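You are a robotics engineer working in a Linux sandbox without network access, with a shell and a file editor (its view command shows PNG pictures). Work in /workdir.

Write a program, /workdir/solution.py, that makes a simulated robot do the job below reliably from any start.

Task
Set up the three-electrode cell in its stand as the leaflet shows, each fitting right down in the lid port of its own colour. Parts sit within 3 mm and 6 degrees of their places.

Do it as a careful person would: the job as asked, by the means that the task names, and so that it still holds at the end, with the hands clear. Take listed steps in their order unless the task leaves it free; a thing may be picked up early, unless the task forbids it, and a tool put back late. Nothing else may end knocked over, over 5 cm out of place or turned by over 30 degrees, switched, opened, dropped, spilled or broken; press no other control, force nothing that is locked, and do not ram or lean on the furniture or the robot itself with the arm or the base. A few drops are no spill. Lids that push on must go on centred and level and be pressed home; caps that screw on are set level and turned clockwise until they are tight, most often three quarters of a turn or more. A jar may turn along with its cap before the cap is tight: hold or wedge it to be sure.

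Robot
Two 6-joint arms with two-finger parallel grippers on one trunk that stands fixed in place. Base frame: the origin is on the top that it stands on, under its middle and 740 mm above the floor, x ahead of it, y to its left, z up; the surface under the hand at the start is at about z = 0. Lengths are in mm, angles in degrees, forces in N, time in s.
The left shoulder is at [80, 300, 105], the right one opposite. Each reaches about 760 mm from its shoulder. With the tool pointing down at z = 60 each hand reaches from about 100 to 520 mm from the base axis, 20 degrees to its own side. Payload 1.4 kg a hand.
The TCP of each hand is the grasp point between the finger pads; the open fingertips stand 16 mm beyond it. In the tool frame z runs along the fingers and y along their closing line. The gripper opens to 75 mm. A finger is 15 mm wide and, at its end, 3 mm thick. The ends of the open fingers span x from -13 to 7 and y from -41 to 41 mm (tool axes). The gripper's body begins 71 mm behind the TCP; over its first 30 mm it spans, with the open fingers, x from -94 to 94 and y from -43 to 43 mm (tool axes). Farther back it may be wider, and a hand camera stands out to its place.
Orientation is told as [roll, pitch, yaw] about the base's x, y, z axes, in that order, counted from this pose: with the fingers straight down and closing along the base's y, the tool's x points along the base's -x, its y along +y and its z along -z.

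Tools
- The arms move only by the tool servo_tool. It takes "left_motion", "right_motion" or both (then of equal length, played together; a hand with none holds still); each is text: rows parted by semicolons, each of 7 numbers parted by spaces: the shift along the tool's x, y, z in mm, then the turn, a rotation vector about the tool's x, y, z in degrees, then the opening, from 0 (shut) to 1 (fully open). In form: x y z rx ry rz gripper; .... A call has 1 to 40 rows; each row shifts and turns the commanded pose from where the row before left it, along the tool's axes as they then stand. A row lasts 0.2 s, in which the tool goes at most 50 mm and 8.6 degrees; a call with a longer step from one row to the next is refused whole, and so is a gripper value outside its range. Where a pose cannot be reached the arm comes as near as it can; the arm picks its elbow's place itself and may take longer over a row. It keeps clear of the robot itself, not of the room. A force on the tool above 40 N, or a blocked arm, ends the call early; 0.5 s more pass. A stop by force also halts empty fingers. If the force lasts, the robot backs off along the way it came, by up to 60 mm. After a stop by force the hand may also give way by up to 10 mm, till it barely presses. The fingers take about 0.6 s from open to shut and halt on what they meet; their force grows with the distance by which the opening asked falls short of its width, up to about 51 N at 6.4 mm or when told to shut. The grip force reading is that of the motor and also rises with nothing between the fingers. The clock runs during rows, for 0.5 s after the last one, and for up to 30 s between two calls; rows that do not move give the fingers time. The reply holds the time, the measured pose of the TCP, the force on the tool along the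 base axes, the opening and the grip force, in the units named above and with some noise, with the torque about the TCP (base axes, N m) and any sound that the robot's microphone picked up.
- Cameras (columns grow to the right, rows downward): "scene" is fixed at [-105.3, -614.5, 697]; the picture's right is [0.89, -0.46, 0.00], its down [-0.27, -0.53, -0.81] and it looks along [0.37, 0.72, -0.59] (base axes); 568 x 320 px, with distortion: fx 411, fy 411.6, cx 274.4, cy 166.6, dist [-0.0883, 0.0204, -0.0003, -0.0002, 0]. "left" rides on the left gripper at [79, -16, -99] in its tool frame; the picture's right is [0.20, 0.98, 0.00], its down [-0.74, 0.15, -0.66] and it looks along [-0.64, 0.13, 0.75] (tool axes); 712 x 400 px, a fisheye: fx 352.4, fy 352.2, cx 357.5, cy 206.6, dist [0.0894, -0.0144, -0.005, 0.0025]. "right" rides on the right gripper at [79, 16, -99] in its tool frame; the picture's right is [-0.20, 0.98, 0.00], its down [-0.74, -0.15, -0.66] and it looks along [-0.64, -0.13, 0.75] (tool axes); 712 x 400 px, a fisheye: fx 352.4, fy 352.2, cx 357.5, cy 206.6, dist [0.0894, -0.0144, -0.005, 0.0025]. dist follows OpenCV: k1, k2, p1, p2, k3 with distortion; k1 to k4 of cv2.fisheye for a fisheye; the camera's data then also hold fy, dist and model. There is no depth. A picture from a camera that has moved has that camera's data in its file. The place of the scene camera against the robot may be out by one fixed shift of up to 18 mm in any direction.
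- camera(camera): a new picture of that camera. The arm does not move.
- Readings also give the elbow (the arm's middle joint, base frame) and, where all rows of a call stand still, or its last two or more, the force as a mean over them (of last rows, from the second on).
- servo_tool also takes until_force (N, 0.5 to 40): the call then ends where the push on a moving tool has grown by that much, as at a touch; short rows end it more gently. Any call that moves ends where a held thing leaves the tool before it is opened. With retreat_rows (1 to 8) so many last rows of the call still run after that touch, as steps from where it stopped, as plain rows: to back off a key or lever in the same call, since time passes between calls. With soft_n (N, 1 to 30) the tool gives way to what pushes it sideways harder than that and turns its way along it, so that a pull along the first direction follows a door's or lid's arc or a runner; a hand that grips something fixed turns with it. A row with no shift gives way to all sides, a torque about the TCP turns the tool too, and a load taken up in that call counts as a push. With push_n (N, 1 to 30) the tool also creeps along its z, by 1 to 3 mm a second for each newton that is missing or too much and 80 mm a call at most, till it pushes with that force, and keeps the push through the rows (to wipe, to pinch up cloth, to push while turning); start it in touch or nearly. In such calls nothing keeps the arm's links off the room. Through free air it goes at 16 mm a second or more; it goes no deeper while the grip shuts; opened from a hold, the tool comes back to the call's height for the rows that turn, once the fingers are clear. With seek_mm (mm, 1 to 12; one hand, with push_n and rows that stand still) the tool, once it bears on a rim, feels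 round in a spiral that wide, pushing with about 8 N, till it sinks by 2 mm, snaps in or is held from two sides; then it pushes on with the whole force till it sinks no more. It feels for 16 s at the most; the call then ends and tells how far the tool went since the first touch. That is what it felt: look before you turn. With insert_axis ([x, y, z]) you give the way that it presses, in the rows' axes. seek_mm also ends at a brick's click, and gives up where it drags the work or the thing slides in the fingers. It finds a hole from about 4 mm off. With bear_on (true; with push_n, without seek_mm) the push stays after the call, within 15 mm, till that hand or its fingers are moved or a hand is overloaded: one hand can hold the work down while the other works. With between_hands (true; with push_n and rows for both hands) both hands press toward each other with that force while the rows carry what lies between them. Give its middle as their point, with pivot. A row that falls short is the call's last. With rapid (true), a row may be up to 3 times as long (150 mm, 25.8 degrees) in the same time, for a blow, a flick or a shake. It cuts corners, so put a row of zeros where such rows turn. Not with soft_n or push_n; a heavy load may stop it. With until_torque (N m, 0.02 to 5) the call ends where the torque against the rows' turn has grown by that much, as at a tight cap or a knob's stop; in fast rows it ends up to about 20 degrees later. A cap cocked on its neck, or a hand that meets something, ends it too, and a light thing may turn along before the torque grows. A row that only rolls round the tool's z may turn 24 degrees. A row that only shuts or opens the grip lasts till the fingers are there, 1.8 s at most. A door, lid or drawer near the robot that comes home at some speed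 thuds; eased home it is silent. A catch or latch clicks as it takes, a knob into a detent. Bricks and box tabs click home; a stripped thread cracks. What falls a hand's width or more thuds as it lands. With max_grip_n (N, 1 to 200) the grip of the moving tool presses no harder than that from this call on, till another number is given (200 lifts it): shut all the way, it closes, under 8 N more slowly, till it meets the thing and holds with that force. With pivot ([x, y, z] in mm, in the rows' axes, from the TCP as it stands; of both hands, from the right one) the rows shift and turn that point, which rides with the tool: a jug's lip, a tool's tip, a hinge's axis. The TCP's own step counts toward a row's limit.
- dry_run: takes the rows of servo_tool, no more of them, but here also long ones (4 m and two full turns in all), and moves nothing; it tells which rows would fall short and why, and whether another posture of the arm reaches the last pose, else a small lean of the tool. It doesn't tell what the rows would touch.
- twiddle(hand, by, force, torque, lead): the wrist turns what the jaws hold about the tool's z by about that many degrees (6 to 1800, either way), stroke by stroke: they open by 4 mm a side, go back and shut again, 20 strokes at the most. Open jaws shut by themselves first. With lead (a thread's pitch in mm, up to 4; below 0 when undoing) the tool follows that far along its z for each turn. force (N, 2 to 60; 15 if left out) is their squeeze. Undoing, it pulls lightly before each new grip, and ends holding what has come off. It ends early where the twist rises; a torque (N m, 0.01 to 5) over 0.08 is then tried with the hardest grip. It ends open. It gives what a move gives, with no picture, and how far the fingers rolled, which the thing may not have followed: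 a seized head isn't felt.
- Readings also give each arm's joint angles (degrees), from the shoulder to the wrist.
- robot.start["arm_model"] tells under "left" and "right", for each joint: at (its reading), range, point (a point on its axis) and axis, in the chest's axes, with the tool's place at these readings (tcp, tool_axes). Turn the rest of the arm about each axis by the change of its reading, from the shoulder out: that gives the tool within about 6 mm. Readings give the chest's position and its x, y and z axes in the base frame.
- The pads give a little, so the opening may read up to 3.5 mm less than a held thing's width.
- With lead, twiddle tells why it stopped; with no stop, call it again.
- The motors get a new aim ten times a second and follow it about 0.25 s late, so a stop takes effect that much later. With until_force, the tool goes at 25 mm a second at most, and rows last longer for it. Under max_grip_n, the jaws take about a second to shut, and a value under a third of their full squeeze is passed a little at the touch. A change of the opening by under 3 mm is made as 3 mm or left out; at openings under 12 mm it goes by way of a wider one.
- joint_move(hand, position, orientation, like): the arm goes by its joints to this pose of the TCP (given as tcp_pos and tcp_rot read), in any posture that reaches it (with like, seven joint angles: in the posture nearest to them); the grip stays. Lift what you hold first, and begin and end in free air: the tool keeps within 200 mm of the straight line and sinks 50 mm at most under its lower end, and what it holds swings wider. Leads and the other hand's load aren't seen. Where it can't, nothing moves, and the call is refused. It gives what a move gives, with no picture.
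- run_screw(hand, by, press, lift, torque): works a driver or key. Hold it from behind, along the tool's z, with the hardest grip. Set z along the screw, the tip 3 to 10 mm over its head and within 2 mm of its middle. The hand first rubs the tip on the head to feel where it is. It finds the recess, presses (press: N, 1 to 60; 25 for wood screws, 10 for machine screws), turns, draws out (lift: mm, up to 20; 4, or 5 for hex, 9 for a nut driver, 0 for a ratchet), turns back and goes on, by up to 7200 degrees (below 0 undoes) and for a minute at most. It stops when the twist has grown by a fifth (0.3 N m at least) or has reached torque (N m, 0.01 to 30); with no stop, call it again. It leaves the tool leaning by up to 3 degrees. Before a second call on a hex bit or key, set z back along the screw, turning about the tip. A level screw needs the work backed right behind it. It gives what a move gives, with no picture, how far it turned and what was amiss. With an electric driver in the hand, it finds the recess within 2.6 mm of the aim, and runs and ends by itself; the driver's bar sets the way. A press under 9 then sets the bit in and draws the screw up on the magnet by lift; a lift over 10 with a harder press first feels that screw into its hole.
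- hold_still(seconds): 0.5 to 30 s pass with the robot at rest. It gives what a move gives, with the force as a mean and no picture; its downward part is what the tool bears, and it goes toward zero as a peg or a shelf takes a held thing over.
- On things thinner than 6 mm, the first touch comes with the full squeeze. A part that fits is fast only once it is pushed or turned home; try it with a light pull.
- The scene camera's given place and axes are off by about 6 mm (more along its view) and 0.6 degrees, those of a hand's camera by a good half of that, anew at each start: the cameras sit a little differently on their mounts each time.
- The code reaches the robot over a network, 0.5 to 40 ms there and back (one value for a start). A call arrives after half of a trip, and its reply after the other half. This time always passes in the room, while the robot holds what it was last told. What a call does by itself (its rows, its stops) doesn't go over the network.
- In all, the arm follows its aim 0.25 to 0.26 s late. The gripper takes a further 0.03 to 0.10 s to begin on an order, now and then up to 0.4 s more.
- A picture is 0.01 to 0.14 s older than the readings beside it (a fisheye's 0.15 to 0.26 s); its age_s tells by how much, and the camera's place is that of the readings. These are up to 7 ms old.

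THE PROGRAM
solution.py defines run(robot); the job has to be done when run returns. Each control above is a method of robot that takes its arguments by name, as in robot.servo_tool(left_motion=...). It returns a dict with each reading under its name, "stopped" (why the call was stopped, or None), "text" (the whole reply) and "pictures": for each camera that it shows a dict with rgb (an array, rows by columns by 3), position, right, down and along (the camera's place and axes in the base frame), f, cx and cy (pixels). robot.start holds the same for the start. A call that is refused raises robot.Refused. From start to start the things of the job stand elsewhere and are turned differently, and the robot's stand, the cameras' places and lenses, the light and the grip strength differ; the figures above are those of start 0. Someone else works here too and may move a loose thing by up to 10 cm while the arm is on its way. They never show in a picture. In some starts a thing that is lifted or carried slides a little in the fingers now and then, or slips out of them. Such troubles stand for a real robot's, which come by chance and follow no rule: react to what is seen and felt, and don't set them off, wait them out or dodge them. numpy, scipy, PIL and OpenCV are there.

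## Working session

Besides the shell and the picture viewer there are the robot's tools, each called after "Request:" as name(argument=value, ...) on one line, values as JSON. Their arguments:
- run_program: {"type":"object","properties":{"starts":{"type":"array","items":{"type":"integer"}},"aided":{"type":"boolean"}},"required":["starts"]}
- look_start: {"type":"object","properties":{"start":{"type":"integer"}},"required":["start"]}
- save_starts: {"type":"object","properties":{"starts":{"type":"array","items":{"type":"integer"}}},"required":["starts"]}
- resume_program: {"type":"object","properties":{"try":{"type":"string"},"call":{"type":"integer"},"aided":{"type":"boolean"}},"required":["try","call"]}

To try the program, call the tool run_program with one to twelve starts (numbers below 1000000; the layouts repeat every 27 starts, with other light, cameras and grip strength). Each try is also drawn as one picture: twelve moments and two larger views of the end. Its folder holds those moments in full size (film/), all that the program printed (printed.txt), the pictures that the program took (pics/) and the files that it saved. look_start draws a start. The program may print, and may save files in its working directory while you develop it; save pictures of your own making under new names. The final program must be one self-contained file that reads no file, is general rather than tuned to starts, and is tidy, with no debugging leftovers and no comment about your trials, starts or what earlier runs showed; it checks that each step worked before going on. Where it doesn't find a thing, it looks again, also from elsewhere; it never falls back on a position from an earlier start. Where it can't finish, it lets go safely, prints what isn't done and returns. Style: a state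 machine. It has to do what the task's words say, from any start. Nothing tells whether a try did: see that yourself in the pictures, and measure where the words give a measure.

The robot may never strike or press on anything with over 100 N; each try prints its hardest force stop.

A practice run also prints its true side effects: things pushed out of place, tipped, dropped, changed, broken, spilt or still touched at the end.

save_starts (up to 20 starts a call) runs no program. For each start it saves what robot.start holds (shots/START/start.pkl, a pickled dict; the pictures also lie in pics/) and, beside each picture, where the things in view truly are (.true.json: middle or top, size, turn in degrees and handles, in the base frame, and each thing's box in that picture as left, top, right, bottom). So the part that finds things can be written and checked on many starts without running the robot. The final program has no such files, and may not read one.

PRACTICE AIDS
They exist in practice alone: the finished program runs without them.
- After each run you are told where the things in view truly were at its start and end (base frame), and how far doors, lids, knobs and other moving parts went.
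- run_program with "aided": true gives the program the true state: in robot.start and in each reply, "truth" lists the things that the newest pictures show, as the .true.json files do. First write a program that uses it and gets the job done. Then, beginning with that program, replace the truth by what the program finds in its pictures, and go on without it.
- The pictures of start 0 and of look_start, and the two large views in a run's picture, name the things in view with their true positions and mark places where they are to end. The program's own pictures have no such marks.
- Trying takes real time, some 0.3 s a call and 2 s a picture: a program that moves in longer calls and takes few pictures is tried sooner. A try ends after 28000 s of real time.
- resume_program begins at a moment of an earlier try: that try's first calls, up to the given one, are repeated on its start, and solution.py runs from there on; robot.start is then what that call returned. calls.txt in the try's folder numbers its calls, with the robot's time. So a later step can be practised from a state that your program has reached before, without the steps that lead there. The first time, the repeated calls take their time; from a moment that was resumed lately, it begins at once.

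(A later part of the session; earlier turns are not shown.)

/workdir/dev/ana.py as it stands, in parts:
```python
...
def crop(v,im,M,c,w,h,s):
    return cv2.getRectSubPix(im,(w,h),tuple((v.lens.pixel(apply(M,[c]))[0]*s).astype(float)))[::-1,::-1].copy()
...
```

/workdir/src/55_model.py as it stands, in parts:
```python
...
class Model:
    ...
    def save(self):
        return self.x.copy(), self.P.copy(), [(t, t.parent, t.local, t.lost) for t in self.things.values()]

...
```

View /tmp/sheet3026.png

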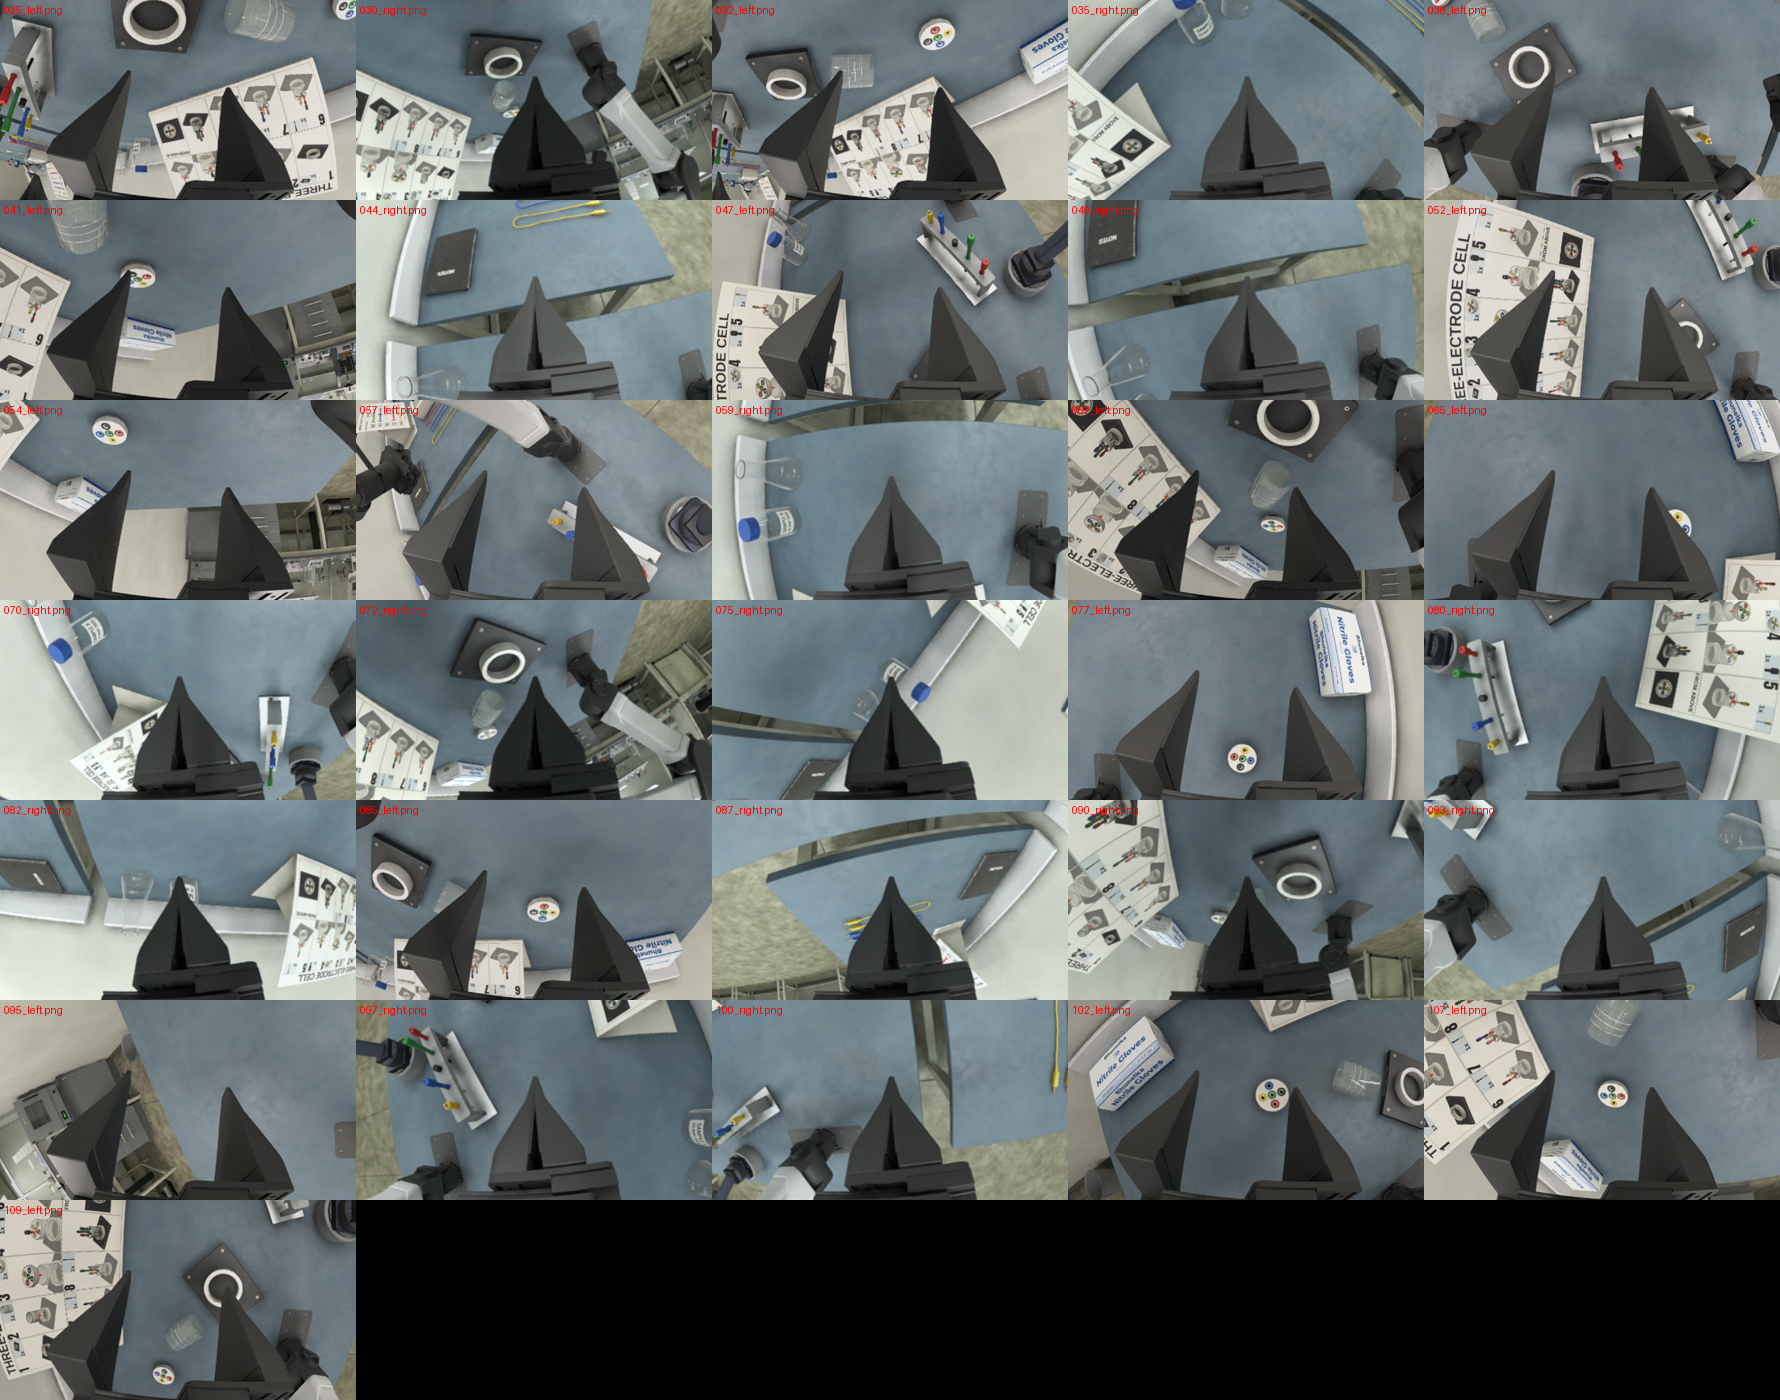

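```bash
cd /workdir; python3 - <<'E'
from PIL import Image, ImageDraw
P='runs/028_start3026/pics/'
items=[('025_left',(520,40)),('030_right',(295,195)),('032_left',(280,140)),('041_left',(165,50)),('062_left',(400,170)),('072_right',(265,220)),('102_left',(580,160)),('109_left',(365,265))]
sheet=Image.new('RGB',(4*400,2*400))
for i,(n,(x,y)) in enumerate(items):
    im=Image.open(P+n+'.png').convert('RGB').crop((x-80,y-80,x+80,y+80)).resize((400,400),Image.BICUBIC)
    ImageDraw.Draw(im).text((4,4),n,fill=(255,0,0))
    sheet.paste(im,(400*(i%4),400*(i//4)))
sheet.save('/tmp/sheet3026b.png')
E
cat src/45_shapes.py | sed -n 1,226p
```

```text
# ---------------------------------------------------------------- what the things look like

# How an edge shows: the mix of red, green and blue that is greater on its inner side. LINE is a thin light line, and
# ROD a shaft of any colour that has like edges on both sides. BARE and METAL are looks of areas only.
LIGHT, DARK, RED, GREEN, BLUE, YELLOW, GLASS, LINE, ROD, BARE, METAL = range(11)
MIX = np.array([[0.33, 0.4, 0.27], [-0.33, -0.4, -0.27], [0.6, -0.5, -0.3], [-0.6, 0.7, -0.5], [-0.7, -0.2, 0.6],
                [0.45, 0.3, -0.75], [0.9, 0.9, -0.8], [0.6, 0.8, 0.5], [0, 0, 0]], np.float32)
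ROD_RADIUS, BEVEL = 2.95, 0.2


class Shape:
    """A thing as edge samples to fit, solids that hide them, stances to find it in, and blocks (middle along y,
    half length, half width, rounding, top) to keep clear of."""

    def __init__(self):
        self.samples, self.sides, self.tubes, self.boxes, self.stances, self.blocks = [], [], [], [], [], []

    def stands(self, spots, yaws=range(0, 360, 8), poses=(np.eye(4),)):
        """A way to rest on the table: groups of spots of one look, to be tried at the yaws, and the poses that the
        thing may have among them."""
        self.stances.append((spots, yaws, poses))

    def lies(self, look, length, r, lean):
        """Lying on its side, either way round; so much of its length has the look."""
        along = np.linspace(-0.4, 0.4, 5) * length
        spots = [(look, [(x, y, r) for x in along for y in (-0.4 * r, 0.4 * r)]),
                 (BARE, [(x, y, r) for x in along for y in (-1.4 * r - 5, 1.4 * r + 5)])]
        poses = upright(0, 0, r, [0, np.pi]) @ turn(1, lean * RAD) @ shift([0, 0, -length / 2])
        self.stands(spots, range(0, 180, 8), poses)

    def add(self, points, along, out, faces, look, outline):
        """An outline shows where just one of its two faces does, any other edge where both do."""
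        n = len(points)
        self.samples.append(np.hstack([np.broadcast_to(v, (n, 3)) for v in (points, along, out, *faces)]
                                      + [np.tile([look, outline], (n, 1))]))

    def ring(self, centre, r, look, n, wall=0, cap=1, outline=False, inward=False):
        """A level circle between a cap that faces up or down and a wall that faces out, in or (0) is not there."""
        a = (np.arange(n) + 0.3) * 2 * np.pi / n
        out = np.c_[np.cos(a), np.sin(a), 0 * a]
        side = wall * out if wall else cap * UP
        self.add(centre + r * out, np.cross(UP, out), side + cap * UP if outline else -out if inward else out,
                 (side, side if look == LINE else cap * UP), look, outline)

    def cylinder(self, r, low, high, look, step, rims=(-1, 1), solid=True):
        n = int(np.clip(2 * np.pi * r / step, 10, 72))
        for cap in rims:
            self.ring([0, 0, high - BEVEL if cap > 0 else low + BEVEL], r - BEVEL, look, n, 1, cap, True)
        self.sides += [(r, z, look) for z in np.linspace(low + 1.5, high - 1.5, int((high - low) / step + 0.01))]
        if solid:
            self.tubes.append((r, 0, low, high, look))

    def box(self, low, high, look, step):
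        low, high = np.array(low, float), np.array(high, float)
        self.boxes.append((low, high))
        for i in range(3):
            e, f, g = np.roll(np.eye(3), -i, 0)
            t = np.linspace(low[i] + 3, high[i] - 3, int((high[i] - low[i]) / step + 0.01))
            for a, b in ((-1, -1), (-1, 1), (1, -1), (1, 1)):
                at = (low + high) / 2 * (1 - e) + (high - low) / 2 * (a * f + b * g)
                if i < 2:
                    self.add(at + t[:, None] * e, e, a * f + b * g, (a * f, b * g), look, True)

    def edges(self, eye):
        """All samples as (point, tangent, outward, look), and which of them show from eye."""
        E = np.vstack(self.samples)
        sight = unit(eye - E[:, :3])
        one, two = (E[:, 9:12] * sight).sum(1), (E[:, 12:15] * sight).sum(1)
        outline = (one * two < 0) & (np.minimum(abs(one), abs(two)) > 0.03)
        shows = np.where(E[:, 16] > 0, outline, (one > 0.1) & (two > 0.1))
        E = E[:, np.r_[:9, 15]]
        if self.sides:
            r, z, look = np.array(self.sides * 2).T
            grazing = np.arccos(np.minimum(r / (norm(eye[:2]) + 1e-6), 1))
            a = np.arctan2(eye[1], eye[0]) + np.repeat([1, -1], len(self.sides)) * grazing
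            out = np.c_[np.cos(a), np.sin(a), 0 * a]
            E = np.vstack([E, np.c_[r[:, None] * out + z[:, None] * UP, 0 * out + UP, out, look]])
            shows = np.r_[shows, norm(eye[:2]) > r + 2]
        shows &= ~self.hides(E[:, :3], eye, -0.6, range(GLASS))
        coloured = (E[:, 9] >= RED) & (E[:, 9] <= YELLOW)
        shows &= ~(coloured & self.hides(E[:, :3], E[:, :3] + 30 * unit(E[:, :3] - eye), -0.6, range(RED, GLASS)))
        return E, shows

    def hides(self, points, eye, grow, looks=range(BARE)):
        """Which points lie behind the solids of these looks, grown by so many mm, when seen from eye."""
        d = eye - points + 1e-9
        hidden = np.zeros(len(points), bool)
        for r, bore, low, high, look in self.tubes:
            if look in looks:
                t = np.sort([(low - grow - points[:, 2]) / d[:, 2], (high + grow - points[:, 2]) / d[:, 2]], 0)
                t0, t1 = np.maximum(t[0], 0), np.minimum(t[1], 1)
                nearest = np.clip(-(points[:, :2] * d[:, :2]).sum(1) / (d[:, :2] ** 2).sum(1), t0, t1)
                off = [norm(points[:, :2] + k[:, None] * d[:, :2]) for k in (nearest, t0, t1)]
                hidden |= (t1 > t0) & (off[0] < r + grow) & (np.maximum(off[1], off[2]) > bore - grow * (bore > 0))
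        for low, high in self.boxes if LIGHT in looks else []:
            t = np.sort([(low - grow - points) / d, (high + grow - points) / d], 0)
            hidden |= np.minimum(t[1].min(1), 1) > np.maximum(t[0].max(1), 0)
        return hidden


def circle(r, z, n, at=(0, 0)):
    a = (np.arange(n) + 0.5) * 2 * np.pi / n
    return np.c_[at[0] + r * np.cos(a), at[1] + r * np.sin(a), z + 0 * a]


def mirrored(points):
    """Points together with their mirror images in x and in y."""
    return np.unique([(x * i, y * j, z) for x, y, z in points for i in (-1, 1) for j in (-1, 1)], axis=0)


# The fittings in the leaflet's order: their ports on the lid, their slots along the rack, their looks, and their
# lengths above and below the collar.
PORTS = dict(black=(0, -17.5), yellow=(0, 17.5), red=(-17.5, 0), blue=(17.5, 0), green=(0, 0))
SLOTS = dict(black=0, yellow=80, red=-80, blue=40, green=-40)
LOOKS = dict(black=DARK, yellow=YELLOW, red=RED, blue=BLUE, green=GREEN)
HEAD_TOP = dict(black=15, yellow=30, red=44, blue=58, green=72)
SHAFT = dict(black=17, yellow=62, red=62, blue=62, green=62)
RACK_TOP, LID_TOP = 78, 20


def stand_shape():
    s = Shape()
    s.ring([0, 0, 35], 36.83, LIGHT, 64, 1, 1, True)
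    s.ring([0, 0, 33.4], 29, LIGHT, 64, -1, 1, True)
    s.ring([0, 0, 15.5], 36.83, LIGHT, 64, 1)
    s.ring([0, 0, 15.5], 29, LIGHT, 64, -1, inward=True)
    for screw in mirrored([(58, 43, 15.75)]):
        s.ring(screw, 2.86, LIGHT, 8)
    s.box([-69.8, -54.8, 4.05], [69.8, 54.8, 14.33], DARK, 6)
    s.tubes += [(36.83, 29, 15.5, 33.4, LIGHT), (36.83, 30.6, 15.5, 35, LIGHT)]
    s.stands([(LIGHT, circle(33, 35, 14)), (DARK, mirrored([(64, 49, 15), (64, 20, 15), (45, 49, 15), (20, 50, 15)])),
              (BARE, mirrored([(80, 45, 5), (80, 15, 5), (60, 65, 5), (25, 65, 5)]))],
             poses=turn(2, np.arange(0, 180, 36) * RAD))
    s.blocks = [(0, 70, 55, 0, 16), (0, 0, 0, 37, 35)]
    return s


def lid_shape():
    s = Shape()
    s.cylinder(29.5, 9.4, LID_TOP, LIGHT, 3)
    s.tubes.append((25.5, 0, 0, 9.4, LIGHT))
    for name, at in PORTS.items():
        s.ring([*at, LID_TOP], 7.93, LOOKS[name], 20)
        s.ring([*at, LID_TOP], 4.46, LOOKS[name], 12, inward=True)
    s.stands([(LOOKS[name], circle(6, LID_TOP, 5, at)) for name, at in PORTS.items()]
             + [(LIGHT, circle(22, LID_TOP, 4)), (BARE, circle(42, 10, 8))])
    s.blocks = [(0, 0, 0, 29.5, LID_TOP)]
    return s


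def cell_shape():
    s = Shape()
    s.cylinder(28.5, 0, 70, GLASS, 3, (-1,), False)
    s.tubes.append((27.5, 26, 1, 68, GLASS))
    s.ring([0, 0, 69.3], 28.3, GLASS, 56)
    s.ring([0, 0, 69.3], 25.9, GLASS, 56, inward=True)
    s.ring([0, 0, 3.7], 25.25, GLASS, 48)
    for z in (29.2, 39.2, 49.2):
        s.ring([0, 0, z], 28.6, LINE, 56, 1)
    s.stands([(GLASS, circle(20, 4, 10)), (GLASS, circle(22, 40, 8)), (GLASS, circle(26, 69, 10)),
              (BARE, circle(35, 0, 16))], [0])
    s.lies(GLASS, 70, 28.5, 90)
    s.blocks = [(0, 0, 0, 28.5, 70)]
    return s


def rack_shape():
    s = Shape()
    s.boxes = np.array([[(-115, -35, 0), (115, 35, 8)], [(-105, -15, 62), (105, 15, RACK_TOP)],
                        [(-105, -15, 0), (-95, 15, 62)], [(95, -15, 0), (105, 15, 62)]], float)
    s.stands([(METAL, mirrored([(98, 8, RACK_TOP), (60, 8, RACK_TOP), (20, 8, RACK_TOP)])),
              (BARE, mirrored([(100, 50, 0), (40, 50, 0), (128, 20, 0)]))], range(0, 360, 3))
    s.blocks = [(0, 115, 35, 0, 8), (0, 105, 15, 0, RACK_TOP)]
    return s


def leaflet_shape():
    """Its origin is the middle of its lower edge; the sheet leans back along y."""
    s = Shape()
    s.stands([(LIGHT, [(x, 6, 10) for x in np.linspace(-160, 160, 9)]),
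              (LIGHT, [(x, 0.55 * z, z) for x in (-200, -70, 70, 200) for z in (10, 60, 120, 180)]),
              (DARK, [(x, 0.55 * z, z) for x in (140, 193) for z in (35, 55, 75)]),
              (BARE, [(x, -14, 0) for x in np.linspace(-200, 200, 11)]),
              (BARE, [(x, y, 0) for x in (-226, 226) for y in (-5, 5)])], range(-170, -10, 3))
    s.blocks = [(97 + 0.27 * z, 230, 97 - 0.27 * z, 5, z + 45) for z in range(0, 265, 45)]
    return s


def fitting_shape(name):
    """Its origin is under its collar, where it rests on the rack or the lid."""
    s, top, look = Shape(), HEAD_TOP[name], LOOKS[name]
    s.lies(look, top, 6, 88.5)
    if name == "black":
        s.cylinder(6, 0, top, DARK, 1.5)
        s.cylinder(3, -SHAFT[name], 0, DARK, 1.5, (-1,))
        s.stands([(DARK, [(0, 0, z) for z in (8, 20, 25, 30)]), (BARE, circle(15, 25, 8))],
                 [0], [shift(SHAFT[name] * UP)])
        s.blocks = [(0, 0, 0, 6, top)]
        return s
    s.cylinder(5.2, 0, 3.5, look, 1.5, (-1,))
    s.cylinder(4, 3.5, top - 20, look, 2, ())
    s.cylinder(6, top - 20, top, look, 1.5)
    if name == "green":
        s.cylinder(ROD_RADIUS, -SHAFT[name], 0, DARK, 2, (-1,))
    else:
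        s.cylinder(ROD_RADIUS, (16 if name == "red" else 2) - SHAFT[name], -2, ROD, 3, (), False)
    s.blocks = [(0, 0, 0, 6, top), (0, 0, 0, 2, top + 8)]
    return s


def fingers_shape(width):
    s = Shape()
    for side in (-1, 1):
        corners = np.array([[-28.5, 0, -14], [-5.5, 0, 16], [6.7, 0, 16], [6.7, 2.8, 16], [7.6, 4.95, 0]])
        corners = (corners + [0, width / 2, 0]) * [1, side, 1]
        outward = [0, -side, 0], [0, -side, 0], [1, 0, 1], [0, side, 0]
        for a, b, n, out in zip(corners, corners[1:], (14, 6, 2, 10), outward):
            s.add(np.linspace(a, b, n + 2)[1:-1], unit(b - a), out, ([1, 0, -1],) * 2, DARK, False)
    return s


SHAPES = dict(stand=stand_shape(), lid=lid_shape(), rack=rack_shape(),
              **{name: fitting_shape(name) for name in list(PORTS)[::-1]},
              cell=cell_shape(), leaflet=leaflet_shape())
```

View /tmp/sheet3026b.png

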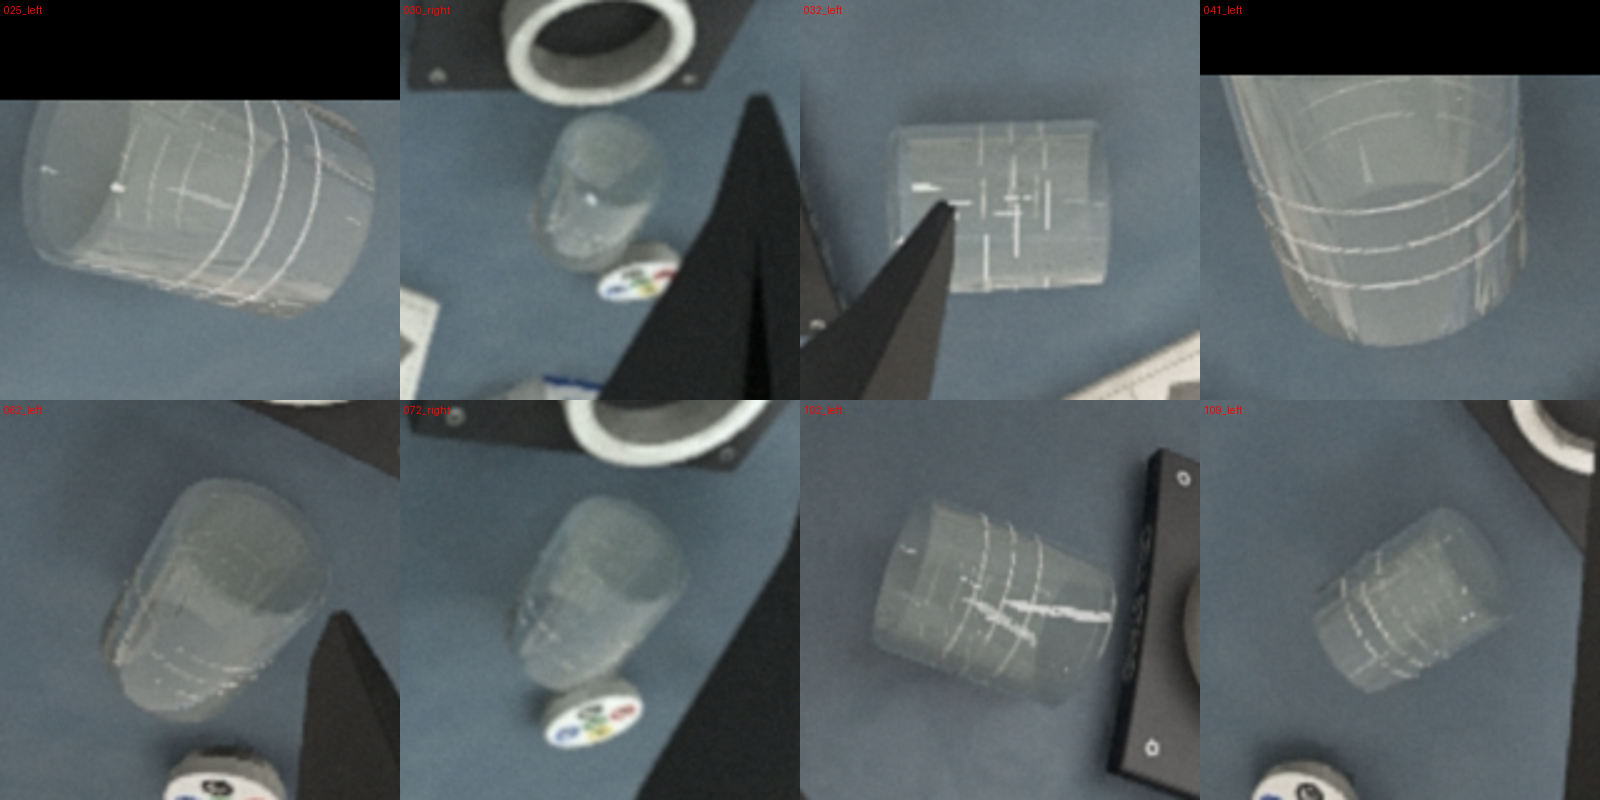

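```bash
cd /workdir; ls dev; cat dev/build.py; cat dev/off.py; cat dev/same2.py; cat dev/ed.py
```

```text
an1.py
ana.py
base0.py
build.py
cal.py
cal2.py
cam.py
e1.py
ed.py
edge.py
fing.py
fing2.py
geo.py
geo2.py
kin.py
lib.py
m2.py
m3.py
model.py
mont.py
off.py
plantest.py
plantest2.py
plantest3.py
plot.py
raw.py
refine.py
replay.py
replay2.py
same.py
same2.py
slid.py
summ.py
t1.py
t10.py
t11.py
t12.py
t13.py
t14.py
t15.py
t16.py
t17.py
t18.py
t19.py
t2.py
t20.py
t21.py
t22.py
t23.py
t24.py
t25.py
t26.py
t27.py
t28.py
t29.py
t3.py
t4.py
t5.py
t6.py
t7.py
t8.py
t9.py
tab.py
tr.py
tr2.py
tr3.py
tr4.py
tr5.py
tr6.py
tr7.py
v1.py
v2.py
v3.py
v4.py
v4x.py
v5.py
v6.py
x_collect.py
x_fric.py
x_lag.py
x_log.py
import sys,glob,re
def key(n):
    import pickle
    f=glob.glob('/workdir/shots/%d/start.pkl'%n)
    s=pickle.load(open(f[0],'rb')) if f else pickle.load(open(sorted(glob.glob('/workdir/runs/*_start%d/log.pkl'%n))[-1],'rb'))[0]
    return [float(v) for v in list(s['left_tcp_pos'])+list(s['right_tcp_pos'])]
def source(dev):
    s=''.join(open(f).read() for f in sorted(glob.glob('/workdir/src/*.py')))
    if dev: return s+open('/workdir/dev/x_log.py').read()
    s=''.join(l for l in s.splitlines(True) if '#DEV' not in l)
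    return re.sub(r'\n{4,}','\n\n\n',s)
if __name__=='__main__':
    a=sys.argv[1:]
    s=source(a[:1]!=['final'])
    if len(a)>1: s=s.replace('RESUME = None','RESUME = %r'%((a[0],int(a[1]),*a[2:]),))
    import os
    if os.environ.get('DROPS'): s=s.replace('DROPS = None','DROPS = %r'%[(key(n),d) for n,d in eval(os.environ['DROPS']).items()])
    open('/workdir/solution.py','w').write(s)
from replay import *
exec(open('/workdir/dev/x_log.py').read())
class Done(BaseException): pass
class Offline:
    class Refused(Exception): pass
    def __init__(s, name, call, stop=10**9):
        s.start,(base,s.log),s.snaps=pickle.load(open((glob.glob('/workdir/runs/%s/log.pkl'%name) or glob.glob('/workdir/runs/%s*/log.pkl'%name))[0],'rb')); s.k=call-base; s.base=base; s.stop=stop
    def __getattr__(s,name):
        def call(**kw):
            if s.k+s.base>=s.stop or s.k>=len(s.log): raise Done
            n,k,r=s.log[s.k]; s.k+=1
            if n!=name: print('mismatch',s.k+s.base,n,name); raise Done
            return r
        return call
def job_at(name,call,stop=None):
    """job as it was after call `stop` (just before the next call), replayed from the last snapshot at or before `call`"""
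    r=Offline(name,0); c,state,data=[s for s in r.snaps if s[0]<=call][-1]
    r.k=c-r.base; r.stop=call if stop is None else stop
    tap=Tap(r); tap.base=c; tap.job,state=thaw(data,tap); globals()['note']=lambda *w: stop and print(r.k+r.base,*w)
    try: tap.job.run(getattr(tap.job,state))
    except Done: pass
    return tap.job,r
def show(name,calls,names=None,s=3,size=(500,400),out='/tmp/m.png',cols=3):
    """fits of the pictures taken at these calls"""
    ims=[];labs=[]
    for c in calls:
        j,r=job_at(name,c-1); r.stop=c; side=r.log[r.k][1]['camera']; arm=[a for a in j.arms if a.side==side][0]
        fits=[]; old=Eyes.fit
        def fit(self,view,thing,M,spread):
            f=old(self,view,thing,M,spread); fits.append((view,thing,f)); return f
        Eyes.fit=fit; seen=j.eyes.look(arm); Eyes.fit=old
        v=View(r.log[r.k-1][2]['pictures'][side],arm); im=draw(v,np.eye(4),np.zeros((0,10)),s=s)
        print(c,side[0],' | '.join('%s %.2f n%d sh%.2f su%.0f'%(t.name[:3],f.support,f.count,f.share,f.surprise) for _,t,f in fits if f.count>5))
        for n,f in {t.name:f for _,t,f in fits}.items():
            if hasattr(f,'E'): draw(v,f.M,f.E,f.good,s,im)
        t=j.things[names or j.name]; M=inv(j.model.eye(arm))@j.model.pose(t)
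        ims.append(crop(v,im,M,[0,0,0 if t.name in PORTS else 15],*size,s)); labs.append(str(c)+side[0])
    mont(ims,out,cols,1,labs); return j
import sys,pickle,importlib.util,hashlib
spec=importlib.util.spec_from_file_location('solution',sys.argv[2]); S=importlib.util.module_from_spec(spec); spec.loader.exec_module(S)
start,(base,log),_=pickle.load(open('/workdir/runs/%s/log.pkl'%sys.argv[1],'rb'))
class Done(BaseException): pass
out=[]
class R:
    class Refused(Exception): pass
    def __getattr__(s,name):
        def call(**kw):
            n,k,r=log[len(out)]; out.append(kw)
            if n!=name or k.keys()!=kw.keys() or k.get('camera')!=kw.get('camera'): raise Done
            return r
        return call
r=R(); r.start=start
try: S.run(r)
except Done: pass
print(sys.argv[1:],len(out),'of',len(log),hashlib.md5(repr(out).encode()).hexdigest())
def sub(f,a,b):
    import glob
    f=glob.glob('/workdir/src/%s*'%f)[0] if f[0].isdigit() else '/workdir/'+f
    s=open(f).read(); assert s.count(a)==1,(f,a,s.count(a)); open(f,'w').write(s.replace(a,b))
def between(f,a,b,new):
    import glob
    f=glob.glob('/workdir/src/%s*'%f)[0] if f[0].isdigit() else '/workdir/'+f
    s=open(f).read(); assert s.count(a)==1,(f,a,s.count(a)); i=s.index(a); j=s.index(b,i+1) if b else len(s); open(f,'w').write(s[:i]+new+s[j:])
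```

```bash
cd /workdir; cat src/55_model.py src/40_view.py src/30_room.py
```

```text
# ---------------------------------------------------------------- where everything is

class Thing:
    """A part of the job. Its pose is kept relative to its parent: the table (None), another thing or an arm."""

    def __init__(self, name, slot):
        self.name, self.shape, self.slot = name, SHAPES[name], slot
        self.parent, self.local = None, None
        self.lost, self.fell = True, False

    def root(self):
        """The thing at the bottom of the pile that this one belongs to."""
        return self.parent.root() if isinstance(self.parent, Thing) else self

    def placed(self):
        return not self.lost and not self.root().lost


class Model:
    """A Kalman filter over the errors of both arms and the poses of all things."""

    def __init__(self, arms):
        n = len(ERROR_MEAN)
        self.arms = arms
        self.things = {name: Thing(name, slice(2 * n + 6 * k, 2 * n + 6 * k + 6)) for k, name in enumerate(SHAPES)}
        self.x = np.r_[ERROR_MEAN, ERROR_MEAN, np.zeros(6 * len(SHAPES))]
        self.P = np.diag(np.r_[ERROR_SIGMA, ERROR_SIGMA, np.zeros(6 * len(SHAPES))] ** 2)
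        self.last = {arm: arm.q for arm in arms}
        for k, arm in enumerate(arms):
            arm.slot = slice(k * n, k * n + n)
            arm.error = self.x[arm.slot]
            self.update(lambda x: self.pose(arm, x), arm.tcp, np.diag([3.5 ** -2] * 3 + [0] * 3))

    def pose(self, node, x=None):
        """The pose of a thing or of a tool in the base frame, for the state x or a stack of states."""
        x = self.x if x is None else x
        if node is None:
            return np.eye(4)
        if isinstance(node, Arm):
            return node.true_frames(node.q, x[..., node.slot])[-1]
        return self.pose(node.parent, x) @ node.local @ small(x[..., node.slot])

    def eye(self, arm, x=None):
        """The pose of an arm's camera in the base frame."""
        return self.pose(arm, x) @ arm.lens_seat(None if x is None else x[..., arm.slot])

    def linearise(self, predict, M, x):
        """How far predict(x) is from M, as a small pose, and how that changes with x."""
        d = unsmall(inv(M) @ predict(x + np.vstack([0 * x, 1e-5 * np.eye(len(x))])))
        return d[0], (d[1:] - d[0]).T / 1e-5

    def expect(self, predict):
        """A pose that follows from the state, and its covariance."""
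        M = predict(self.x)
        H = self.linearise(predict, M, self.x)[1]
        return M, H @ self.P @ H.T

    def update(self, predict, M, information, pull=np.zeros(6)):
        """Takes in that the pose predict(state) was measured as M."""
        damp = np.linalg.inv(np.eye(6) + information * (0.08 * UNITS) ** 2)
        information, pull, x = damp @ information, damp @ pull, self.x
        for _ in range(3):
            d, H = self.linearise(predict, M, x)
            gain = self.P @ H.T @ np.linalg.inv(np.eye(6) + information @ H @ self.P @ H.T)
            x = self.x + gain @ (pull - information @ (d + H @ (self.x - x)))
        self.x[:] = x
        self.P -= gain @ information @ H @ self.P
        self.P = (self.P + self.P.T) / 2

    def age(self):
        """Lets the unexplained rest of each arm's error fade with the way that the arm has come."""
        for arm in self.arms:
            if self.last[arm] is not arm.q:
                keep = np.exp(-(effort(arm.q - self.last[arm]) / RAD + 2) / 45)
                k = arm.slot.start + np.r_[REST, STRAY]
                self.x[k] *= keep
                self.P[k] *= keep
                self.P[:, k] *= keep
                self.P[k, k] += (1 - keep ** 2) * ERROR_SIGMA[np.r_[REST, STRAY]] ** 2
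                self.last[arm] = arm.q

    def put(self, thing, parent, local, spread):
        """Forgets all about a thing's pose and starts from this one."""
        thing.parent, thing.local, thing.lost = parent, local, False
        self.x[thing.slot] = self.P[thing.slot] = self.P[:, thing.slot] = 0
        self.loosen(thing, spread)

    def loosen(self, thing, spread):
        """Adds to the covariance of a thing's pose."""
        self.P[thing.slot, thing.slot] += spread

    def slack(self, thing):
        """How far a thing may slide unnoticed on the table, in its seat or in the fingers."""
        if isinstance(thing.parent, Arm):
            return spread_about(inv(thing.local), np.array([2, 0.2, 3, 0.4, 5, 0.4])) + doubt(0, 0, 2, 0, 0, 2)
        if thing.parent is None:
            return resting(thing.local, NUDGED)
        return doubt(0.4, 0.4, 0.2, 1, 1, 4 * (thing.name == "lid"))

    def children(self, parent):
        return [name for name, thing in self.things.items() if thing.parent is parent and not thing.lost]

    def blocks(self, things):
        """Blocks (x, y, yaw, half length, half width, rounding, top) around those things that stand somewhere."""
        blocks = []
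        for thing in things:
            if thing.local is not None and thing.root().local is not None and thing.root().parent is None:
                M = self.pose(thing)
                for y, a, b, r, top in thing.shape.blocks:
                    x, y, z = apply(M, [(0, y, top)])[0]
                    blocks.append((x, y, yaw_of(M), a, b, r, z))
        return blocks

    def save(self):
        return self.x.copy(), self.P.copy(), [(t, t.parent, t.local, t.lost) for t in self.things.values()]

    def restore(self, saved):
        self.x[:], self.P[:] = saved[:2]
        for thing, *state in saved[2]:
            thing.parent, thing.local, thing.lost = state


# ---------------------------------------------------------------- pictures

class Lens:
    """The fisheye of a hand camera, and the part of its picture that the own gripper hides."""

    def __init__(self, picture, arm):
        self.f = np.array([picture["f"], picture.get("fy", picture["f"])])
        self.c = np.array([picture["cx"], picture["cy"]])
        self.k = np.array(picture["dist"])
        self.size = np.array(picture["rgb"].shape[1::-1])
        self.hidden = self.gripper_mask(arm.lens_seat(), arm.width)

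    def pixel(self, X):
        r = np.hypot(X[..., 0], X[..., 1]) + 1e-9
        t = np.minimum(np.arctan2(r, X[..., 2]), 1.5)
        t2, k = t * t, self.k
        bent = t * (1 + t2 * (k[0] + t2 * (k[1] + t2 * (k[2] + t2 * k[3]))))
        return X[..., :2] * (bent / r)[..., None] * self.f + self.c

    def ray(self, uv):
        m = (np.asarray(uv, float) - self.c) / self.f
        d = t = norm(m)[..., None] + 1e-12
        for _ in range(12):
            t2, k = t * t, self.k
            t = d / (1 + t2 * (k[0] + t2 * (k[1] + t2 * (k[2] + t2 * k[3]))))
        return np.concatenate([m / d * np.sin(t), np.cos(t)], -1)

    def holds(self, uv, border=3):
        return ((uv > border) & (uv < self.size - 1 - border)).all(-1)

    def gripper_mask(self, mount, width):
        mask = np.zeros(self.size[::-1], np.uint8)
        parts = [[(x, side * (width / 2 + y), z)
                  for z, near, far, thick in FINGER[k:k + 2] for x in (near, far) for y in (0, thick)]
                 for side in (-1, 1) for k in range(len(FINGER) - 1)]
        parts += [[(x, y, z) for x, z in ((-80, -58), (12, -58), (12, -90)) for y in (y0, y0 + 20)]
                  for y0 in range(-70, 70, 20)]
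        for part in parts:
            cv2.fillConvexPoly(mask, cv2.convexHull(self.pixel(apply(inv(mount), part)).astype(np.int32)), 1)
        return cv2.dilate(mask, np.ones((7, 7), np.uint8)) > 0

    def usable(self, uv):
        """Which pixels are in the picture and not hidden by the gripper."""
        ok = self.holds(uv)
        k = np.clip(np.rint(uv).astype(int), 0, self.size - 1)
        return ok & ~self.hidden[k[..., 1], k[..., 0]]

    def shows(self, eye, points, border, reach):
        """Which points a camera at eye has well inside its picture and within reach."""
        X = apply(inv(eye), points)
        uv = self.pixel(X)
        return self.usable(uv) & self.holds(uv, border) & (norm(X) < reach)


TABLE = np.array([95, 118, 138], np.float32)  # The colour that the table is given in every picture.


class View:
    """A hand camera's picture, its colours set right by the table's."""

    def __init__(self, picture, arm, fingers=False):
        self.lens, self.arm = Lens(picture, arm), arm
        rgb = np.asarray(picture["rgb"], np.float32)
        self.rgb = rgb * TABLE / self.table_colour(rgb, arm.hand() @ arm.lens_seat())
        self.lens.hidden &= not fingers
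        self.image = cv2.GaussianBlur(138 * (self.rgb / 138) ** 1.5, (0, 0), 0.6)
        self.slopes = {}

    def table_colour(self, rgb, eye):
        """The commonest bluish colour among the pixels that look onto the table."""
        uv = np.mgrid[4:self.lens.size[0]:8, 4:self.lens.size[1]:8].reshape(2, -1).T
        rays = self.lens.ray(uv) @ eye[:3, :3].T
        foot = eye[:3, 3] - rays * (eye[2, 3] / np.minimum(rays[:, 2:], -1e-3))
        on = (foot[:, 0] > 0) & (foot[:, 0] < 650) & (np.abs(foot[:, 1]) < 700) & ~self.lens.hidden[uv[:, 1], uv[:, 0]]
        colours = rgb[uv[on, 1], uv[on, 0]] + 1
        blue = np.log(colours[:, 2] / colours[:, 0])
        colours = colours[(colours[:, 1] > 35) & (blue < 0.8)]
        if len(colours) < 100:
            return TABLE
        blue = np.log(colours[:, 2] / colours[:, 0])
        return np.median(colours[blue > np.percentile(blue, 85) - 0.1], 0)

    def slope(self, blur):
        """The colour gradients, along columns and rows, of the picture blurred by so many pixels."""
        if blur not in self.slopes:
            soft = cv2.GaussianBlur(self.rgb, (0, 0), blur)
            slopes = np.stack([cv2.Sobel(soft, cv2.CV_32F, 1 - k, k, scale=blur * 2.5 / 8) for k in (0, 1)], 2)
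            slopes[self.lens.hidden] = 0
            slopes[[0, -1]] = slopes[:, [0, -1]] = 0
            self.slopes[blur] = slopes
        return self.slopes[blur]

    @cached_property
    def likeness(self):
        """For each look, how much each pixel has of it, from 0 to 255."""
        def ramp(v, none, full):
            return np.clip((v - none) / (full - none), 0, 1)

        r, g, b = np.log((cv2.GaussianBlur(self.rgb, (0, 0), 0.7) + 4) / (TABLE + 4)).transpose(2, 0, 1)
        bright = (r + g + b) / 3
        maps = {RED: ramp(r - g, 0.4, 0.75), GREEN: ramp(np.minimum(g - b, g - r + 0.15), 0.16, 0.32),
                BLUE: ramp(np.minimum(b - g, b - r - 0.05), 0.06, 0.22),
                YELLOW: ramp(np.minimum(g - b, r - b - 0.2), 0.25, 0.5),
                DARK: ramp(bright, 0.05, -0.25) * ramp(b - r, 0, -0.1),
                BARE: (ramp(g - b, 0.06, 0.025) * ramp(b - r, -0.2, -0.1) * ramp(b - g, 0.16, 0.08)
                       * ramp(bright, -0.9, -0.6))}
        plain = 1 - np.max([maps[look] for look in (RED, GREEN, BLUE, YELLOW)], 0)
        maps[LIGHT] = plain * ramp(bright, 0.1, 0.35) * ramp(b - r, -0.03, -0.13)
        maps[METAL] = plain * ramp(b - r, -0.08, -0.18) * ramp(bright, -0.5, -0.2)
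        maps[GLASS] = (plain * ramp(g - b, 0.015, 0.06) * ramp(bright, -0.3, -0.1) * ramp(bright, 0.5, 0.3)
                       * ramp(b - r, -0.32, -0.22))
        return {look: np.uint8(255 * share) for look, share in maps.items()}


# ---------------------------------------------------------------- keeping clear

POLE = np.array([[0, 0, 35, 58]] + [[-0.15 * z, 0, z, 52] for z in range(90, 560, 50)], float)
CLUTTER = 150  # The height of whatever else may stand on the table.


def block_gaps(blocks, points):
    """The distance of points from the nearest block (x, y, yaw, half length, half width, rounding, top)."""
    gap = np.full(points.shape[:-1], 999.0)
    for x, y, yaw, a, b, r, top in blocks:
        u, v = points[..., 0] - x, points[..., 1] - y
        c, s = np.cos(yaw), np.sin(yaw)
        side = np.hypot(np.maximum(np.abs(u * c + v * s) - a, 0), np.maximum(np.abs(v * c - u * s) - b, 0)) - r
        above = points[..., 2] - top
        gap = np.minimum(gap, np.where((side > 0) & (above > 0), np.hypot(side, above), np.maximum(side, above)))
    return gap


class Room:
    """What one arm must keep clear of: the table, blocks on it, the camera pole and the other arm's balls.

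    Outside the open areas, which are given as blocks too, it also stays above whatever else may stand on the table.
    If there is a floor, the blocks that a part stands on, the fingertips may come close to it and to the table.
    """

    def __init__(self, arm, blocks, others, in_hand, areas, floor=None):
        self.arm, self.blocks, self.in_hand, self.areas, self.floor = arm, blocks, in_hand, areas, floor
        self.others = np.vstack([POLE, others])

    def clearance(self, q):
        """The least gap around the arm for each row of joint angles."""
        if len(q) > 1000:
            return np.concatenate([self.clearance(q[k:k + 1000]) for k in range(0, len(q), 1000)])
        valid = self.arm.spare(q) > -1
        centres, radii = self.arm.balls(self.arm.true_frames(q[valid]), self.in_hand)
        foot, upper = len(LINK_BALLS[0]), len(LINK_BALLS[0]) + len(LINK_BALLS[1])
        hand = len(radii) - len(self.in_hand)
        ground = np.minimum(block_gaps(self.floor or [], centres[:, foot:]), centres[:, foot:, 2])
        leeway = 0 if self.floor is None else np.where(radii[foot:] < np.minimum(ground, 4), 10, 0)
        near = np.minimum(block_gaps(self.blocks, centres[:, foot:]), ground + leeway) - radii[foot:]
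        low = np.maximum(centres[:, upper:, 2] - CLUTTER, -block_gaps(self.areas, centres[:, upper:])) - radii[upper:]
        apart = distances(centres[:, foot:], self.others[:, :3]) - radii[foot:, None] - self.others[:, 3]
        own = distances(centres[:, hand:], centres[:, :upper]) - radii[hand:, None] - radii[:upper]
        gap = np.full(len(q), -99.0)
        gap[valid] = np.min([near.min(1), low.min(1) + 10, apart.min((1, 2)) - 18, own.min((1, 2)) - 7], 0)
        return gap

    def apart(self, q):
        """The least gap between the arm and the other arm."""
        centres, radii = self.arm.balls(self.arm.true_frames(q), self.in_hand)
        other = self.others[len(POLE):]
        return (distances(centres, other[:, :3]) - radii[:, None] - other[:, 3]).min((1, 2))

    def passable(self, a, b, margin):
        """Which of the straight lines in joint space from a to b are free."""
        a, b = np.broadcast_arrays(a, b)
        free = np.ones(len(a), bool)
        steps = int(np.abs(b - a).max(initial=0) / (2 * RAD)) + 2
        for part in (np.array([0.5]), np.linspace(0.1, 0.9, 6), np.linspace(0, 1, steps)):
            k = np.flatnonzero(free)
            if len(k):
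                q = a[k, None] + part[:, None] * (b[k] - a[k])[:, None]
                free[k] = self.clearance(q.reshape(-1, 6)).reshape(len(k), -1).min(1) > margin
        return free

    def route(self, start, goal, level=None):
        """A dense free line of joint angles. With level, a tool pose, the tool keeps that pose's lean on the way."""
        margin = min(20, self.clearance(np.array([start, goal])).min() - 1.5)
        corners = [start, goal] if self.passable(start[None], goal[None], margin)[0] else None
        for reach in (1, 0.5, 1.6, 0.5):
            corners = corners or self.detour(start, goal, margin, level, reach)
            margin = min(margin, max(0.7 * margin, 4))
        if not corners:
            raise Trouble("no free way for the %s arm" % self.arm.side)
        return np.concatenate([np.linspace(a, b, int(np.abs(b - a).max() / RAD) + 2)[1:]
                               for a, b in zip(corners, corners[1:])])

    def detour(self, start, goal, margin, level, reach):
        """The corners of a free way over one or two stops, or None. They lie near its ends or stray by about reach."""
        arm, n = self.arm, 600
        ends = np.array([start, goal])
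        if level is None:
            stops = ends[RNG.integers(0, 2, n)] + RNG.normal(0, 1, (n, 6)) * RNG.uniform(5, 35, (n, 1)) * reach * RAD
        else:
            T = arm.fk(start + RNG.choice([0, 0, 0.3, 0.5, 0.7, 1, 1], (n, 1)) * (goal - start))
            places = T[:, :3, 3] + RNG.normal(UP / 3, [1, 1, 0.6], (n, 3)) * RNG.uniform(10, 90, (n, 1)) * reach
            yaws = yaw_of(T) - yaw_of(level) + RNG.normal(0, 0.15, n)
            stops = arm.ik(shift(places) @ turn(2, yaws) @ shift(-level[:3, 3]) @ level)
        offsets = np.vstack([np.outer(np.arange(15, 150, 15), UP), circle(45 * reach, 0, 24)])
        near = arm.ik(shift(offsets)[:, None] @ arm.fk(ends)).reshape(-1, 6)
        stops = np.vstack([near, stops[np.argsort(effort(stops - start) + effort(stops - goal))]])
        stops = stops[arm.spare(stops) > 1]
        stops = stops[self.clearance(stops) > margin][:160]
        leave = stops[self.passable(start[None], stops, margin)]
        arrive = stops[self.passable(stops, goal[None], margin)]
        a, b = np.repeat(leave, len(arrive), 0), np.tile(arrive, (len(leave), 1))
        order = np.argsort(effort(a - start) + effort(a - b) + effort(b - goal))
        for batch in order[:100], order[100::len(order) // 500 + 1]:
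            free = batch[self.passable(a[batch], b[batch], margin)]
            if len(free):
                return [start, a[free[0]], b[free[0]], goal]
        return None


def distances(A, B):
    """The distances between all points of A and all points of B."""
    square = (A * A).sum(-1)[..., :, None] + (B * B).sum(-1)[..., None, :] - 2 * A @ np.swapaxes(B, -1, -2)
    return np.sqrt(np.maximum(square, 0))


def effort(change):
    """The size of a change of posture, in which the wrist counts for less."""
    return norm(change * [1, 1, 1, 0.6, 0.5, 0.3])
```

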